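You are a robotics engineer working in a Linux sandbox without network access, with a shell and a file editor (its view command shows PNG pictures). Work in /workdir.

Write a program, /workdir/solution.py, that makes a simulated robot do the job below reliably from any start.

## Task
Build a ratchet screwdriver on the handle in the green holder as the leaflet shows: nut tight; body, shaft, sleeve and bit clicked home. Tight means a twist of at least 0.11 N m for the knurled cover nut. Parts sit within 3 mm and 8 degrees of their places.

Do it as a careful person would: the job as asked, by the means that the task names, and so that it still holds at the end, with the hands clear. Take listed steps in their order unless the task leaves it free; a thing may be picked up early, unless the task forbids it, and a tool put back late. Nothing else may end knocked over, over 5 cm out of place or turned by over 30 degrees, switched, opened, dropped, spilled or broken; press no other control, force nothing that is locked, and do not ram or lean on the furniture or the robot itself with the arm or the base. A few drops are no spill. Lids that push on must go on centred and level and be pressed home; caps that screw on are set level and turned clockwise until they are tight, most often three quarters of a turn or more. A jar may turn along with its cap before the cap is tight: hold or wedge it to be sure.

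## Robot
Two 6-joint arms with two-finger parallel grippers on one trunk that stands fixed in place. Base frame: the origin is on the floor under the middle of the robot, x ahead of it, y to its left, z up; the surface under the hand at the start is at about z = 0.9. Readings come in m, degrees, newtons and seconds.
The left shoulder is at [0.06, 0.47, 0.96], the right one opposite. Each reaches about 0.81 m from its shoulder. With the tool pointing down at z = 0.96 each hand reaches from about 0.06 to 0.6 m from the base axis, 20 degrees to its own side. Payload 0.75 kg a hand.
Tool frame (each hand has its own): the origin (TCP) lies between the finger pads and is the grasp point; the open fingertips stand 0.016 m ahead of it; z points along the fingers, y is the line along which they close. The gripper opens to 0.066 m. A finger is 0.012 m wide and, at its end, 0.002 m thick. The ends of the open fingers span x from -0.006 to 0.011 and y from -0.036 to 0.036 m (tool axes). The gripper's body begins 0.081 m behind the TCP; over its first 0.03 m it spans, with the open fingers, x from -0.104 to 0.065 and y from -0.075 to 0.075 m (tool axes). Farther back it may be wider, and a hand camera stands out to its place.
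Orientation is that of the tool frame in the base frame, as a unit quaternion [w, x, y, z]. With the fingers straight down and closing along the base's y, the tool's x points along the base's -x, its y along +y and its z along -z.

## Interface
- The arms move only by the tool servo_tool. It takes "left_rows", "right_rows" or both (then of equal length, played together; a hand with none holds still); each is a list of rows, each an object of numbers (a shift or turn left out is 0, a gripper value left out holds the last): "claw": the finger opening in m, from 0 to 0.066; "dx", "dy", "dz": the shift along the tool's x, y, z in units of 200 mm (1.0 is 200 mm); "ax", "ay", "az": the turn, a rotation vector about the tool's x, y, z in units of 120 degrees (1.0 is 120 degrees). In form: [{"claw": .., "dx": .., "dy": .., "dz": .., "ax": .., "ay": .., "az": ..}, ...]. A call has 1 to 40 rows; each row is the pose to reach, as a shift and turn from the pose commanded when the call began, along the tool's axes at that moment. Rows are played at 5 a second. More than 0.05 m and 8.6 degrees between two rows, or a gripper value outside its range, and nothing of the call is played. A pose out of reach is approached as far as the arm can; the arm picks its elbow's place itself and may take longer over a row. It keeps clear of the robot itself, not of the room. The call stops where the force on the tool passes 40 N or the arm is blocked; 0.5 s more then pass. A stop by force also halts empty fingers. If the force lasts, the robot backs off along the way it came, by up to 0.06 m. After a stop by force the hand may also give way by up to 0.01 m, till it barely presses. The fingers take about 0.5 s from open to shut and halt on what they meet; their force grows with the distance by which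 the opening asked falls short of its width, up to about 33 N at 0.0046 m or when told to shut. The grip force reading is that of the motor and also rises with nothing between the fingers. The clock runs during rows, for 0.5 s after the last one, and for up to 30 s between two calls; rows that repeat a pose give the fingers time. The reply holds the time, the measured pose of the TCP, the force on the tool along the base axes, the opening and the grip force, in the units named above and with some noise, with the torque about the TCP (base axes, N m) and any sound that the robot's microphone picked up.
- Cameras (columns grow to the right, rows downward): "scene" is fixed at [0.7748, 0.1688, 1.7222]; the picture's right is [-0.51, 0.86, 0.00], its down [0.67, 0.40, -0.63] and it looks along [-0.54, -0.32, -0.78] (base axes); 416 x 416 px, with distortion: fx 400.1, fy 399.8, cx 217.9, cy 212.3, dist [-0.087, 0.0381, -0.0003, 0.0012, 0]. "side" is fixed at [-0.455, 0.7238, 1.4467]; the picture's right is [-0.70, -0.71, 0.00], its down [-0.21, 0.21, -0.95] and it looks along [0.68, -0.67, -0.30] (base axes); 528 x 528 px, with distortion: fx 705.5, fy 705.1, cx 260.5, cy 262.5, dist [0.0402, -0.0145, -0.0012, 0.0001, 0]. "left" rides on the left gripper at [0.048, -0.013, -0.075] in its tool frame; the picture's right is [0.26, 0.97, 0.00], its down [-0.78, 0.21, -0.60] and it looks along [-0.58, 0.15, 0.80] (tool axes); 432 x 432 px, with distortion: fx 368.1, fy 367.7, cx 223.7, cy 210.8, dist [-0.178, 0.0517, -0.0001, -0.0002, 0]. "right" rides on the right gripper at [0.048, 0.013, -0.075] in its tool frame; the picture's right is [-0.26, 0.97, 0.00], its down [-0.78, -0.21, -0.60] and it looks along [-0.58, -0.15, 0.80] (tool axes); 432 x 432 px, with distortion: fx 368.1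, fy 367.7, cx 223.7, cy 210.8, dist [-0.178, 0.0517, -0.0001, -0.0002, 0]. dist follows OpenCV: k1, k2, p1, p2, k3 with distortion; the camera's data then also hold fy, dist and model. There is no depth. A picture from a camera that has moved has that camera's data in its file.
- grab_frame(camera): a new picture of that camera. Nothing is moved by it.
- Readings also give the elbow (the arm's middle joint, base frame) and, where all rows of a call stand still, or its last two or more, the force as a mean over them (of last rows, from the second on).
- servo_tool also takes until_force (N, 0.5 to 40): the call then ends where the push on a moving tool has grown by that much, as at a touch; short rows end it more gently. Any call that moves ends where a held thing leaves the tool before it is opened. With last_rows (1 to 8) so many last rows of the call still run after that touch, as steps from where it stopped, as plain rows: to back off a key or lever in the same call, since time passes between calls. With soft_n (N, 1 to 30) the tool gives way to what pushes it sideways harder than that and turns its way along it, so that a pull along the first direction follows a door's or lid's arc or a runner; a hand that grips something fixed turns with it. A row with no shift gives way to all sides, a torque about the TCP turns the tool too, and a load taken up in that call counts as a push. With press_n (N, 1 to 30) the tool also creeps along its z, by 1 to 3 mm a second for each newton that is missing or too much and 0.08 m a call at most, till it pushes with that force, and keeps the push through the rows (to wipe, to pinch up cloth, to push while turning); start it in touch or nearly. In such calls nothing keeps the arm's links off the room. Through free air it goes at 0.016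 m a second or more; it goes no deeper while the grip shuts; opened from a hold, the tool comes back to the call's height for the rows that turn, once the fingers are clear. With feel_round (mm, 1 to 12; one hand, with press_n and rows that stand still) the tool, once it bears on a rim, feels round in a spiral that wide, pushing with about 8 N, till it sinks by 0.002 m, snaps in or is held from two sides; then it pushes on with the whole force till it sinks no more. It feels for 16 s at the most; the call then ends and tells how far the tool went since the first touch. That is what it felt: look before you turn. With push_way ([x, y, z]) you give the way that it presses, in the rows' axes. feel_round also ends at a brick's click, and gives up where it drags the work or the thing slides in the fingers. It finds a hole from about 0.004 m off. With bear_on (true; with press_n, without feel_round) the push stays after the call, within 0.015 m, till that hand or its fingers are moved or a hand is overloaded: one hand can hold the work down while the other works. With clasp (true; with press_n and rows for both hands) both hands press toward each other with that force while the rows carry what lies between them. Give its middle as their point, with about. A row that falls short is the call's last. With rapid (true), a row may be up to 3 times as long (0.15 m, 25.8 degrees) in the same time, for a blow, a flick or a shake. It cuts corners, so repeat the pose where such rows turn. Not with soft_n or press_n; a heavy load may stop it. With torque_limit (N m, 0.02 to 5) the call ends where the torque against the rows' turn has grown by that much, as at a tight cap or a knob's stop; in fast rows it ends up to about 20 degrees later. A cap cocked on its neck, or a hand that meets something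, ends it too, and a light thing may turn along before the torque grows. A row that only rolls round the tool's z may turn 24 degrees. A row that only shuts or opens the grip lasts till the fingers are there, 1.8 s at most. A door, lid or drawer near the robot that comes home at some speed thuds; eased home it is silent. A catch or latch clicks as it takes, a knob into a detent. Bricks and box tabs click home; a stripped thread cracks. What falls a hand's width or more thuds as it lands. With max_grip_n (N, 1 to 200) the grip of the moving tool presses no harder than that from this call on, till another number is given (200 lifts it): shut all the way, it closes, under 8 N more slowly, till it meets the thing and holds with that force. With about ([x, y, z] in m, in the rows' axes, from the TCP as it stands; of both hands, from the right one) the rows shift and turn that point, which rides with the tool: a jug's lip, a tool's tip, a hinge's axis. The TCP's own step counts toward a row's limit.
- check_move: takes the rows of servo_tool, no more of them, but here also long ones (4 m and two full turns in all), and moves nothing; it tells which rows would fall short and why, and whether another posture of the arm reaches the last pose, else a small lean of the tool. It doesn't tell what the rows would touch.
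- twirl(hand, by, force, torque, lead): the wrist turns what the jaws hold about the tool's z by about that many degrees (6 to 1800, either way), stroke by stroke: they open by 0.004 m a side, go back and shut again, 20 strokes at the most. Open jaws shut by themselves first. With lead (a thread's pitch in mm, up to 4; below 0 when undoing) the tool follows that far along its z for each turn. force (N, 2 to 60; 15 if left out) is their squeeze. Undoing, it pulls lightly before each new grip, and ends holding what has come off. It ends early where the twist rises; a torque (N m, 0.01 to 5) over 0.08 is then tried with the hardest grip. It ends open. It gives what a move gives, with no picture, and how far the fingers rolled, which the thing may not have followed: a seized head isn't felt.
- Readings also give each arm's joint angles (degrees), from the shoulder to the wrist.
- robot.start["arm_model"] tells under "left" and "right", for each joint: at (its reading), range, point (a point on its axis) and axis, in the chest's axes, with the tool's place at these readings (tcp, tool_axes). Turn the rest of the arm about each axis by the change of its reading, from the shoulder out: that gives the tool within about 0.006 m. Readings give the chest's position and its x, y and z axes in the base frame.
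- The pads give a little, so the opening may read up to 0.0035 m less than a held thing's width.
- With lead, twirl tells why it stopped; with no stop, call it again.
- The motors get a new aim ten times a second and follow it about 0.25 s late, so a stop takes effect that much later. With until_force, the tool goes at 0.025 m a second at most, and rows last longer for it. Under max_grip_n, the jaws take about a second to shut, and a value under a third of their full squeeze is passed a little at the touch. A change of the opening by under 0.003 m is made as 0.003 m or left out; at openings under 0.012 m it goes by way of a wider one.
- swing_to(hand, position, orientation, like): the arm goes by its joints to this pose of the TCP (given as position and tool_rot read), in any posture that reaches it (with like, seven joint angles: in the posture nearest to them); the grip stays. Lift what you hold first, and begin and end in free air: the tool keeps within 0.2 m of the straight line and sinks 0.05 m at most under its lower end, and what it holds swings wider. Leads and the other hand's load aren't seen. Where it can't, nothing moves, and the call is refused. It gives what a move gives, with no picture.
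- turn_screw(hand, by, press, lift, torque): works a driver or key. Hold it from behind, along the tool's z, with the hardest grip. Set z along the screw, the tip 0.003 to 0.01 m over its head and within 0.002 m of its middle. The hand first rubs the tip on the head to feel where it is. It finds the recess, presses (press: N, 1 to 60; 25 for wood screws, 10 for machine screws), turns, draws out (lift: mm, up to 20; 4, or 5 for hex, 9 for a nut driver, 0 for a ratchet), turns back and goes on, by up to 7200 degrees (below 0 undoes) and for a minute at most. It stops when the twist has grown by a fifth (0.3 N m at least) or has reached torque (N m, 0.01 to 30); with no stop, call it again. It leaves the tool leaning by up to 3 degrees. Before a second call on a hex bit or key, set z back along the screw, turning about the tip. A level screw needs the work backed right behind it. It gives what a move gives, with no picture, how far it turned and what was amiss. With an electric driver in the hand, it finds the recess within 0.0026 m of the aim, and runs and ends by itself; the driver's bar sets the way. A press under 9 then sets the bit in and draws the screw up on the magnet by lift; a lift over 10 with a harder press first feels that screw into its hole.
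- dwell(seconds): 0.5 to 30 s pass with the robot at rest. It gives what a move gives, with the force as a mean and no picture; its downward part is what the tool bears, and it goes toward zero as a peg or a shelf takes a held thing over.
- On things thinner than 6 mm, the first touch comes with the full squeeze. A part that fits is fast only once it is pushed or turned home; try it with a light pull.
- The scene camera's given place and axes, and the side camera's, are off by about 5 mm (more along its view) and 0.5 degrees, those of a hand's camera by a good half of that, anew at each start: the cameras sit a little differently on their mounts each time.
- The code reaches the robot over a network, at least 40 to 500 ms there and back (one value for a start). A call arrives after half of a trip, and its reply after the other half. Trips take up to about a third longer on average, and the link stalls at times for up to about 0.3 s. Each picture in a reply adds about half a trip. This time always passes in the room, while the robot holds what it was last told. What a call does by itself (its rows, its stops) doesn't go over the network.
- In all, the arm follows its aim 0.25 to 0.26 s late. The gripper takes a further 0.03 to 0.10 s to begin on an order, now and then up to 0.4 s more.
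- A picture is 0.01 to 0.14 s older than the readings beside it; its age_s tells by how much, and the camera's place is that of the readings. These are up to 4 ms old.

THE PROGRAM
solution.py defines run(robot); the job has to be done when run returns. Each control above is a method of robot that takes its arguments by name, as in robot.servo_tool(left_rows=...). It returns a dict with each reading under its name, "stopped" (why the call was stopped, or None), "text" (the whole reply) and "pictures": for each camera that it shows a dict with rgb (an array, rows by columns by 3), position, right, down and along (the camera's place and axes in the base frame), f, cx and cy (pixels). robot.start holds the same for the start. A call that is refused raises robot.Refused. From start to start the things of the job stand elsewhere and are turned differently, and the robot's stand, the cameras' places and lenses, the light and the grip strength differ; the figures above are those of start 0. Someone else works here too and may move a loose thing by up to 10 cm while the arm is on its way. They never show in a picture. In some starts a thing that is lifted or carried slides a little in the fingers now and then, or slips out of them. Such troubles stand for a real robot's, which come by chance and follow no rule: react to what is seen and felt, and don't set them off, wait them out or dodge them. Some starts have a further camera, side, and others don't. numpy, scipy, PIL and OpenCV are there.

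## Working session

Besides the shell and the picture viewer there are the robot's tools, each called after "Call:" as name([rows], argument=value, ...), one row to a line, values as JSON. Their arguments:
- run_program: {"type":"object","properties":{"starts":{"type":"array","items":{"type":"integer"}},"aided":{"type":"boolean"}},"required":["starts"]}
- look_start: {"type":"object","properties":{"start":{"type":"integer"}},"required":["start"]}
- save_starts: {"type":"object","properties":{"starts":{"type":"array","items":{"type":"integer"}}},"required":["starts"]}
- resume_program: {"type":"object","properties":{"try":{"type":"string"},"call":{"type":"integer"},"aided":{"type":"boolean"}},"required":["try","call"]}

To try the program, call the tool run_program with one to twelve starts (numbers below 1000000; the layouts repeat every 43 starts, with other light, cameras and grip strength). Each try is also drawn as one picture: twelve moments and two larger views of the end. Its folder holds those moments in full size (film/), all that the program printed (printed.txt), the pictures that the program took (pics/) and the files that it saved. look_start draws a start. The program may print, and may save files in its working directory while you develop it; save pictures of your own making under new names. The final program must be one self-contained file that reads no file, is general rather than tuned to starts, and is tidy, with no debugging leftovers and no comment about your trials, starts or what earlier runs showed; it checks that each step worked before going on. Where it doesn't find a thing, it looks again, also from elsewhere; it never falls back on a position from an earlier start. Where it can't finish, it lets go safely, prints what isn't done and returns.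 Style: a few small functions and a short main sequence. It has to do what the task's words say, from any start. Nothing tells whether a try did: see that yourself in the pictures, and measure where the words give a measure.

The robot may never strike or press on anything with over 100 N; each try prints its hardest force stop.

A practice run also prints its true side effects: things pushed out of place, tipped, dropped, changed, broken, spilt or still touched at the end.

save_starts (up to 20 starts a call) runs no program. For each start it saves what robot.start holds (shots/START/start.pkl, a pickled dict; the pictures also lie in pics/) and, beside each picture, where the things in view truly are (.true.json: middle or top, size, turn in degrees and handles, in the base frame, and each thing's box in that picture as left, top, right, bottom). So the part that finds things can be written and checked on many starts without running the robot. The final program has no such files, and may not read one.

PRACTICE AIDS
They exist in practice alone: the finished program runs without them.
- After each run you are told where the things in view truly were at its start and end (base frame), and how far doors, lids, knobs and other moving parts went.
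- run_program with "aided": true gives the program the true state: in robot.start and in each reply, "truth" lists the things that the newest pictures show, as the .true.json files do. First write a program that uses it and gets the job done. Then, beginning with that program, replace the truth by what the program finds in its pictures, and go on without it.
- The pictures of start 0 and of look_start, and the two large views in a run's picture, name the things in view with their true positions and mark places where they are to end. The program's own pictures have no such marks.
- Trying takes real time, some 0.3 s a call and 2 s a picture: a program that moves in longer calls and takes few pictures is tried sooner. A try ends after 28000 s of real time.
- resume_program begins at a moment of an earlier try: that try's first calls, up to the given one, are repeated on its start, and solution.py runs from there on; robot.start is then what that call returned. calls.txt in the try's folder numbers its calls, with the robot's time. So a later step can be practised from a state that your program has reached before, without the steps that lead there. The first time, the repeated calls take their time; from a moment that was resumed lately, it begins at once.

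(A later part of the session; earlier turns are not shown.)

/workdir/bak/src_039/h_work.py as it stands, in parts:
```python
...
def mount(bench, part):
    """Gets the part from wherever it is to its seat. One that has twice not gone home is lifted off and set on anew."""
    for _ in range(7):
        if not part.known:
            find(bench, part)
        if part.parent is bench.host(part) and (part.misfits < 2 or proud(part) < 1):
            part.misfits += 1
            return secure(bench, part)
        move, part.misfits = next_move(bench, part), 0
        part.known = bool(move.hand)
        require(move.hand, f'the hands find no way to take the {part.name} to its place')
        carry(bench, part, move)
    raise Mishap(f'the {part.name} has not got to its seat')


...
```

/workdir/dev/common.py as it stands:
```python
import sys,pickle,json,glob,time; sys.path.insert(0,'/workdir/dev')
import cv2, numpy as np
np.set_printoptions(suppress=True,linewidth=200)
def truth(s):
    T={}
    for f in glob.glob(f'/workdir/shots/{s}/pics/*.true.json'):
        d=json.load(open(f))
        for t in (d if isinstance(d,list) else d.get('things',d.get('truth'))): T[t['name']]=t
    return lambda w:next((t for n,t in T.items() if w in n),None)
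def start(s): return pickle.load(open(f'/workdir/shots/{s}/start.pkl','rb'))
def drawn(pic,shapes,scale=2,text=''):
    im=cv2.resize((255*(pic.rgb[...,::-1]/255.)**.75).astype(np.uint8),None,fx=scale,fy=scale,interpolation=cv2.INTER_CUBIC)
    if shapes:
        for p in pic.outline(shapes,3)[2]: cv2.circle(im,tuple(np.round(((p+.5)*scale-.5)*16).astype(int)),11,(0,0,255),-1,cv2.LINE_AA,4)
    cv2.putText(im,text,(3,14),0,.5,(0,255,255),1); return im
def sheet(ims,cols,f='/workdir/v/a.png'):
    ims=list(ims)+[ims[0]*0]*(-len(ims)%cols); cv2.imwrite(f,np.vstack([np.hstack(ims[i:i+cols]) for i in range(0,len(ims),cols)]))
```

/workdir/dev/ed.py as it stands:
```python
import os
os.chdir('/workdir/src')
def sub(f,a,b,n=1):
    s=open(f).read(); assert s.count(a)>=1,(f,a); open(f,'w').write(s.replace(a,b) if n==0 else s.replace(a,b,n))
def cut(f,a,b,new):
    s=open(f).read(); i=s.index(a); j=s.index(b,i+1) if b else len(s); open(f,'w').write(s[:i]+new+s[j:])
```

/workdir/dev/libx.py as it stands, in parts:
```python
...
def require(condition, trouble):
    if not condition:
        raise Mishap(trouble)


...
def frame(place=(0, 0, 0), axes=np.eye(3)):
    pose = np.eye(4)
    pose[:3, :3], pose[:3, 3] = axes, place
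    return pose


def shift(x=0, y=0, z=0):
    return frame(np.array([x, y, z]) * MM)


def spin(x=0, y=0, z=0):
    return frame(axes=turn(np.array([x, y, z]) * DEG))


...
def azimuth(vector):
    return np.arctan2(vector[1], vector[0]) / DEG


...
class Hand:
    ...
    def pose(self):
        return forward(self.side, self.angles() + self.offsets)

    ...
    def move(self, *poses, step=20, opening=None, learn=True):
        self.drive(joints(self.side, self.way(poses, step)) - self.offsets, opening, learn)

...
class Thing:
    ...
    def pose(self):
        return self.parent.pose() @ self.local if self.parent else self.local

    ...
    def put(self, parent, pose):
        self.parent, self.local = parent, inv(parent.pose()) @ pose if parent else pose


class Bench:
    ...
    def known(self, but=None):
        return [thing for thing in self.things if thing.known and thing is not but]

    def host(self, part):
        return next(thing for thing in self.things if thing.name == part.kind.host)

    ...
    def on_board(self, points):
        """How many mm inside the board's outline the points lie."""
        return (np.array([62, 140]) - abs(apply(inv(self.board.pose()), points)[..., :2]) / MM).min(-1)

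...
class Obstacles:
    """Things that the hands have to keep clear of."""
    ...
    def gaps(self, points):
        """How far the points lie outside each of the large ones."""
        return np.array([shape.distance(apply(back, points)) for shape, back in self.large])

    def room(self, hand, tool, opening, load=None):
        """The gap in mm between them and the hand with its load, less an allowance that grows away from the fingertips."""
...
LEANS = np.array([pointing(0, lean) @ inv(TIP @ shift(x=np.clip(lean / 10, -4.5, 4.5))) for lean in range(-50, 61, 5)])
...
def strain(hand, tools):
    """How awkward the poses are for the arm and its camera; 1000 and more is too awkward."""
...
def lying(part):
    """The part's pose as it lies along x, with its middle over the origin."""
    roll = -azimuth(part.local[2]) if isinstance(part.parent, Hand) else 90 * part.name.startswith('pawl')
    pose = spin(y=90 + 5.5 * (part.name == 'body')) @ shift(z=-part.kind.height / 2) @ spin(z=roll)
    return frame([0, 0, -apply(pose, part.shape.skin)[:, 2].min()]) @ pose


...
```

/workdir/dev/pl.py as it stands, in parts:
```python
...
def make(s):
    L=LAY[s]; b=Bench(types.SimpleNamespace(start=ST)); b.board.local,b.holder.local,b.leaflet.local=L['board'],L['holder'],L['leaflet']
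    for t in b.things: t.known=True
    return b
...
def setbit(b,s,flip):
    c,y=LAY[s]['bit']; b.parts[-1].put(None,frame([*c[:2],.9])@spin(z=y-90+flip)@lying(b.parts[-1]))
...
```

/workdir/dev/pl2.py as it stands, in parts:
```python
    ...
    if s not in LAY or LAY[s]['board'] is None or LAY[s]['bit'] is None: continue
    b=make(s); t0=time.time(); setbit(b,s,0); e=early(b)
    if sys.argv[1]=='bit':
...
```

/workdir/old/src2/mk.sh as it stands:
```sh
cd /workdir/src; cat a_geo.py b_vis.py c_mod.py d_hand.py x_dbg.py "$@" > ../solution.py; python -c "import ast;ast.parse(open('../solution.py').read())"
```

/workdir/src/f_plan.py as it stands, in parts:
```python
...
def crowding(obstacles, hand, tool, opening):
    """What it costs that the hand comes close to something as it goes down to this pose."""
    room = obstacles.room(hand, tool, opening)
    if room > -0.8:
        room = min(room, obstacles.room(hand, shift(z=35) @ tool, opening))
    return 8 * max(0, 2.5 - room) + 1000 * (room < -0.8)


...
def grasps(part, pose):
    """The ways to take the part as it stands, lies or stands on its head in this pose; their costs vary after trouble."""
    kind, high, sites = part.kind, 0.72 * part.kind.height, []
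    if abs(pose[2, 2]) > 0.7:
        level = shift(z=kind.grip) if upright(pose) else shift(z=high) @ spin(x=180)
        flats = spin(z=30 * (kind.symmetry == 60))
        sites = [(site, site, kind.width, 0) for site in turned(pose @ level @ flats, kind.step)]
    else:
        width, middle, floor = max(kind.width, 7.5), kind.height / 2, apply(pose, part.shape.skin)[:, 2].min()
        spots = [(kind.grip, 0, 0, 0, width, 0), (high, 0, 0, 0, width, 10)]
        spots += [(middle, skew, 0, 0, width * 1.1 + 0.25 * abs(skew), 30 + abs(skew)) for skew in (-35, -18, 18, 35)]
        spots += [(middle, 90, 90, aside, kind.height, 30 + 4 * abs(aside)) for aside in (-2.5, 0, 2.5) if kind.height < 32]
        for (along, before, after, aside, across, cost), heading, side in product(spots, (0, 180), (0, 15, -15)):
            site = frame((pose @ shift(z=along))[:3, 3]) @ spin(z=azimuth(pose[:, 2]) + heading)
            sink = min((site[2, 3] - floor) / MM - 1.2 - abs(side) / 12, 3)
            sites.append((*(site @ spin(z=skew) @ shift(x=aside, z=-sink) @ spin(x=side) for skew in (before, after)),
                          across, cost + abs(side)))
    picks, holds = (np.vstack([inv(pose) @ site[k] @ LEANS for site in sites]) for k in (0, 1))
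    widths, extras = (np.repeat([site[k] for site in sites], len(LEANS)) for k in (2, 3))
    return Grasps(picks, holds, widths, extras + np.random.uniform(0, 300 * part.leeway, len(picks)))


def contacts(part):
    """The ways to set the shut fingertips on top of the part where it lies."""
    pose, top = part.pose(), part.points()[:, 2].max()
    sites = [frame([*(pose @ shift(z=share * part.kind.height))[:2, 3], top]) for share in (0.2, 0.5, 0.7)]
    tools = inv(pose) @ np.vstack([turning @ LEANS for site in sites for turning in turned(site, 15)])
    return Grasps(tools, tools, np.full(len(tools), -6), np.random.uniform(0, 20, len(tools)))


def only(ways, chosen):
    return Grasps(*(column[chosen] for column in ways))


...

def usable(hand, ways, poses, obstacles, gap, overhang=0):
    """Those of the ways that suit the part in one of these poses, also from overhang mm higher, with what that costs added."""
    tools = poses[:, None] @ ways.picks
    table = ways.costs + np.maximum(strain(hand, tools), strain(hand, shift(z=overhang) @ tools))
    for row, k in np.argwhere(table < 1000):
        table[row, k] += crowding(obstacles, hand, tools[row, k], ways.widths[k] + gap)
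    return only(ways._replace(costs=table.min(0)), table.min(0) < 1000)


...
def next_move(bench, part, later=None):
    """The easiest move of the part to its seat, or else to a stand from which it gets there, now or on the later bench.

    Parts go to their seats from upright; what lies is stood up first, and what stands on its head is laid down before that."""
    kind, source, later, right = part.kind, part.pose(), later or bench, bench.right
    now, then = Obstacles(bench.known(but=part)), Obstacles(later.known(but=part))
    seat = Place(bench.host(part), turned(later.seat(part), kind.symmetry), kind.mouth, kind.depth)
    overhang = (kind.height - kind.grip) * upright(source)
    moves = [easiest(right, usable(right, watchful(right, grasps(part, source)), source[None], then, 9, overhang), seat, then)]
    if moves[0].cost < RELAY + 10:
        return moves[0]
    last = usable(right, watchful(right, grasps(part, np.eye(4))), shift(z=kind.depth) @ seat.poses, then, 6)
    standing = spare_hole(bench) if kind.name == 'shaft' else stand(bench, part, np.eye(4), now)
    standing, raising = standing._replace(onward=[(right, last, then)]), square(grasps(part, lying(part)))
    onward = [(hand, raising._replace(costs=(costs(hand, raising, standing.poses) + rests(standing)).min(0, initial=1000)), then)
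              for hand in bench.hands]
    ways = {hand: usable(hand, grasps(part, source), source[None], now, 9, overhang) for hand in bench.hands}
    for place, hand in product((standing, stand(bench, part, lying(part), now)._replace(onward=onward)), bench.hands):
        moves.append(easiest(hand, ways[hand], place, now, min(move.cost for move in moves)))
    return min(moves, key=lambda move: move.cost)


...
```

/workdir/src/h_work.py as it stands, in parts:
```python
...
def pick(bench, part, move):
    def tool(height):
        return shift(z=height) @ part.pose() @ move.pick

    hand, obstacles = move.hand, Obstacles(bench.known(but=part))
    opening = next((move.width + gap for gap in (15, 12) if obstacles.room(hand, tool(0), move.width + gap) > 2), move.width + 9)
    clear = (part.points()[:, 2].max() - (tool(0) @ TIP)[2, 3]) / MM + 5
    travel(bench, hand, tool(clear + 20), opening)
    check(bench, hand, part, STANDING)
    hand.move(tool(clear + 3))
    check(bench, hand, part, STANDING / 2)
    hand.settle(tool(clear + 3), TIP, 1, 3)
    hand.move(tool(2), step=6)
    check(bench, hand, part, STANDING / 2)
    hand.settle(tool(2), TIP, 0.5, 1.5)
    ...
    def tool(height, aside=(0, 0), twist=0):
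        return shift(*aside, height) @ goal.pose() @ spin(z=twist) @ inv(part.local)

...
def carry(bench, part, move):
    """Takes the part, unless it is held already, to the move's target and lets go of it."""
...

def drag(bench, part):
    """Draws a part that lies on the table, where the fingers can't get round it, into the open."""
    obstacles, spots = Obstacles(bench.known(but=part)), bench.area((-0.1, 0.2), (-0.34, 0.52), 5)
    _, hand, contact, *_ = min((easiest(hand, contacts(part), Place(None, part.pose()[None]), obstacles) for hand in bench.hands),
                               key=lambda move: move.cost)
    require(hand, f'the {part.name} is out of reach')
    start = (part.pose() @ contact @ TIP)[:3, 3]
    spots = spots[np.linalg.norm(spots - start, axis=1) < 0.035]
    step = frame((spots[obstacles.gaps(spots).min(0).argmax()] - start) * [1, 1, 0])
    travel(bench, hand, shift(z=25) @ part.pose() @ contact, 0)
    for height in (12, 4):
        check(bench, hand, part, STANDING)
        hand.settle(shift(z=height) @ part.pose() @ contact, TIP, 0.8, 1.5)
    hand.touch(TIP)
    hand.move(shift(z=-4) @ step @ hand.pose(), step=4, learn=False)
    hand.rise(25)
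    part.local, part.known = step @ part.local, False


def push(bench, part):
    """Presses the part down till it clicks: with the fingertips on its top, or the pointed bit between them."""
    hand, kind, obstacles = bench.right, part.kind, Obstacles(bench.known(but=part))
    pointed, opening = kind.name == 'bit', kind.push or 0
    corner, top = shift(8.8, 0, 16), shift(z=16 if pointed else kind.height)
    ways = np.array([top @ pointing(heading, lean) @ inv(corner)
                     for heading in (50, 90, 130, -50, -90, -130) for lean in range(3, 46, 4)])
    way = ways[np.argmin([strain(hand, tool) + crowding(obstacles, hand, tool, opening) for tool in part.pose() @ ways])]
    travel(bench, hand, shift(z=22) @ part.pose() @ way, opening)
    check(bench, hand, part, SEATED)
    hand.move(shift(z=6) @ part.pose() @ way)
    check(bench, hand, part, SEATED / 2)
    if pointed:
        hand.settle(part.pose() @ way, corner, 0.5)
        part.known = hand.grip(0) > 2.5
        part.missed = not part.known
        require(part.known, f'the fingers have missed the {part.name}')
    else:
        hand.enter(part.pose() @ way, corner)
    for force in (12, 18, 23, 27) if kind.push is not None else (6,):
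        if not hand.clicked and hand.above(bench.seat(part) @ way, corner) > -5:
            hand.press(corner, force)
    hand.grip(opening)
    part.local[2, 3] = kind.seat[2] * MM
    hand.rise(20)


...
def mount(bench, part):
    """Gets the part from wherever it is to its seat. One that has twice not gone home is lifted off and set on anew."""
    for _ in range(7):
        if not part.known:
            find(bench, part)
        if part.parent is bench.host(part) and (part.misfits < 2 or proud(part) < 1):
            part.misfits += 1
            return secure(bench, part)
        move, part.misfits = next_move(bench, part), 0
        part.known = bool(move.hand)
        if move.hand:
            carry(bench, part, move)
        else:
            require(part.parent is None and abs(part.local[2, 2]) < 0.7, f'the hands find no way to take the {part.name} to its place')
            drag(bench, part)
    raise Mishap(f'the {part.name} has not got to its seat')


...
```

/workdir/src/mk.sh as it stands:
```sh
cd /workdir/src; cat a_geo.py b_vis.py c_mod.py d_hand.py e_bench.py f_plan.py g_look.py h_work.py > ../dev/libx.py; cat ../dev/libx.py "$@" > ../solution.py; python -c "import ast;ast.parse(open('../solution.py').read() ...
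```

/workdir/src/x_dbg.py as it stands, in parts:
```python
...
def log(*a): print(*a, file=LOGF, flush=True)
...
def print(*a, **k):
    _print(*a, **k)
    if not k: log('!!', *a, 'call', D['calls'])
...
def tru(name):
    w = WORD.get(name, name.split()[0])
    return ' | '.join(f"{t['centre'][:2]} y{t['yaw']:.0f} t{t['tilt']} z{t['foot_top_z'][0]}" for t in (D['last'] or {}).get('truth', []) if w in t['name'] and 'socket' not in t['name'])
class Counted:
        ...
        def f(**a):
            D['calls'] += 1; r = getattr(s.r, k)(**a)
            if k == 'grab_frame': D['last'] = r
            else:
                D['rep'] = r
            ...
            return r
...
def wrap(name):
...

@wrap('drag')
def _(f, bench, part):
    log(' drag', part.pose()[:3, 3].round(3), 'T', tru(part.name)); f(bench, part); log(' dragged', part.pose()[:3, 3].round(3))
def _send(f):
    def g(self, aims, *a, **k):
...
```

```bash
cd /workdir/runs; grep -E "^ drag|^ found|END|^!!|Error|Mishap|SEND" 043_start*/log.txt | cut -c1-150
```

```text
043_start75/log.txt: found [ 0.457 -0.031  0.903] T [0.451, -0.039] y-41 t90 z0.9
043_start75/log.txt: drag [ 0.457 -0.031  0.903] T [0.451, -0.039] y-41 t90 z0.9
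043_start75/log.txt: dragged [ 0.439 -0.058  0.903]
043_start75/log.txt: found [ 0.462 -0.037  0.903] T [0.454, -0.043] y-55 t90 z0.898
043_start75/log.txt: drag [ 0.462 -0.037  0.903] T [0.454, -0.043] y-55 t90 z0.898
043_start75/log.txt: dragged [ 0.44  -0.06   0.903]
043_start75/log.txt: found [ 0.463 -0.037  0.903] T [0.455, -0.043] y-52 t90 z0.898
043_start75/log.txt:END calls 92 real 136
043_start81/log.txt: found [ 0.316 -0.084  0.903] T [0.306, -0.075] y-128 t90 z0.9
043_start81/log.txt: drag [ 0.316 -0.084  0.903] T [0.306, -0.075] y-128 t90 z0.9
043_start81/log.txt: dragged [ 0.286 -0.098  0.903]
043_start81/log.txt: found [ 0.318 -0.082  0.903] T [0.307, -0.073] y-129 t90 z0.9
043_start81/log.txt: drag [ 0.318 -0.082  0.903] T [0.307, -0.073] y-129 t90 z0.9
043_start81/log.txt: dragged [ 0.286 -0.093  0.903]
043_start81/log.txt: found [ 0.312 -0.087  0.903] T [0.304, -0.075] y-144 t90 z0.898
043_start81/log.txt:END calls 67 real 105
```

```bash
cd /workdir/dev; python - <<'E'
from pl import *
b=make(37); setbit(b,37,1); part=b.parts[-1]
for p in b.parts[:-1]: p.parent,p.local=b.host(p),shift(*p.kind.seat)
# true geometry
part.put(None,frame([.507,.104,.9])@spin(z=-120)@lying(part)); pose=part.pose(); print(pose[:3,3],pose[:3,2],b.on_board(pose[:3,3]))
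ob=Obstacles(b.known(but=part)); h=b.left
for along,skew in ((12,0),(6,0),(3,0),(12,-24),(12,24),(6,24),(6,-24)):
  for side in (0,15,-15,30,-30):
    out=[]
    for op in (16.5,13.5,11):
        res=[(-99,0,0)]
        for hd in (0,180):
            site=frame((pose@shift(z=along))[:3,3])@spin(z=azimuth(pose[:,2])+hd+skew)@shift(z=-(2-abs(side)/12))@spin(x=side*(1 if hd==0 else -1))
            for l,t in zip(range(-50,61,5),site@LEANS):
                if strain(h,t)<1000: res.append((min(ob.room(h,t,op),ob.room(h,shift(z=12)@t,op)),hd,l))
        out.append('%5.1f %3d %3d'%max(res))
    if float(out[-1].split()[0])>-4: print(along,skew,side,' | '.join(out))
E
```

```text
[0.51325    0.11482532 0.903175  ] [-0.5       -0.8660254  0.       ] -14.630012801701511
12 0 0  -5.2   0  50 |  -3.8   0  50 |  -3.1   0  45
6 0 0  -3.4   0  45 |  -2.0   0  45 |  -0.9   0  45
3 0 0  -2.3   0  45 |  -1.0   0  45 |   0.2   0  45
12 24 -15  -4.6 180 -30 |  -3.9   0  30 |  -2.7 180 -30
6 24 -15  -3.0   0  30 |  -2.5 180 -30 |  -1.4 180 -30
6 -24 15  -5.0 180 -30 |  -3.9 180 -30 |  -3.5   0  35
```

```bash
cd /workdir/src; PYTHONPATH=../dev python - <<'E'
from ed import *
cut('h_work.py','def drag(','def push(','')
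cut('f_plan.py','def contacts(','def only(','')
sub('h_work.py','''        if move.hand:
            carry(bench, part, move)
        else:
            require(part.parent is None and abs(part.local[2, 2]) < 0.7, f'the hands find no way to take the {part.name} to its place')
            drag(bench, part)
''','''        require(move.hand, f'the hands find no way to take the {part.name} to its place')
        carry(bench, part, move)
''')
sub('x_dbg.py','''@wrap('drag')
def _(f, bench, part):
    log(' drag', part.pose()[:3, 3].round(3), 'T', tru(part.name)); f(bench, part); log(' dragged', part.pose()[:3, 3].round(3))
''','')
sub('f_plan.py','''        spots += [(middle, 90, 90, aside, kind.height, 30 + 4 * abs(aside)) for aside in (-2.5, 0, 2.5) if kind.height < 32]
''','''        if kind.height < 32:
            spots += [(middle, 90, 90, aside, kind.height, 30 + 4 * abs(aside)) for aside in (-2.5, 0, 2.5)]
            spots.append((3, 0, 0, 0, width, 70))
''')
sub('f_plan.py','''def usable(hand, ways, poses, obstacles, gap, overhang=0):
    """Those of the ways that suit the part in one of these poses, also from overhang mm higher, with what that costs added."""''','''def usable(hand, ways, poses, obstacles, gaps, overhang=0):
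    """Those of the ways that suit the part in one of these poses, also from overhang mm higher, with what that costs added.

    The fingers stand open by the first of the gaps for which there is room."""''')
sub('f_plan.py','''        table[row, k] += crowding(obstacles, hand, tools[row, k], ways.widths[k] + gap)
''','''        extras = (crowding(obstacles, hand, tools[row, k], ways.widths[k] + gap) + 20 * (gaps[0] - gap) for gap in gaps)
        table[row, k] += next((extra for extra in extras if extra < 1000), 1000)
''')
sub('f_plan.py','source[None], then, 9, overhang)','source[None], then, [9], overhang)')
sub('f_plan.py','seat.poses, then, 6)','seat.poses, then, [6])')
sub('f_plan.py','source[None], now, 9, overhang)','source[None], now, [9, 4], overhang)')
sub('h_work.py',"    opening = next((move.width + gap for gap in (15, 12) if obstacles.room(hand, tool(0), move.width + gap) > 2), move.width + 9)\n",
"    opening = move.width + max((15, 12, 9, 6.5, 4), key=lambda gap: min(gap / 2, obstacles.room(hand, tool(0), move.width + gap) + 3))\n")
E
sh mk.sh x_dbg.py; cd ../dev; sed -i 's/setbit(b,s,0); e=early/setbit(b,s,int(os.environ.get("FLIP",0))); e=early/; 1a import os' pl2.py; (python pl2.py bit 37 10 38 32 &  FLIP=180 python pl2.py bit 37 10 38 32; wait) | cut -c1-200
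```

```text
37  | late1000/1000 NONE 14s
37  | late482/502 L482/40>40b_,R143/45>-45b,R43/35 24s
10  | late274/310 L274/0>0b_E,L140/-45>45t,R41/30 25s
10  | late275/306 L275/0>0b_E,L140/-45>45t,R41/30 25s
38  | late129 L129/40>-50b,R15/20 17s
38  | late224 R224/10>10t_E,R124/45>-45b,R14/20 32s
32  | late174 R174/29>-65 11s
32  | late248 R248/29>29t_,L118/45>-45b,R18/20 22s
```

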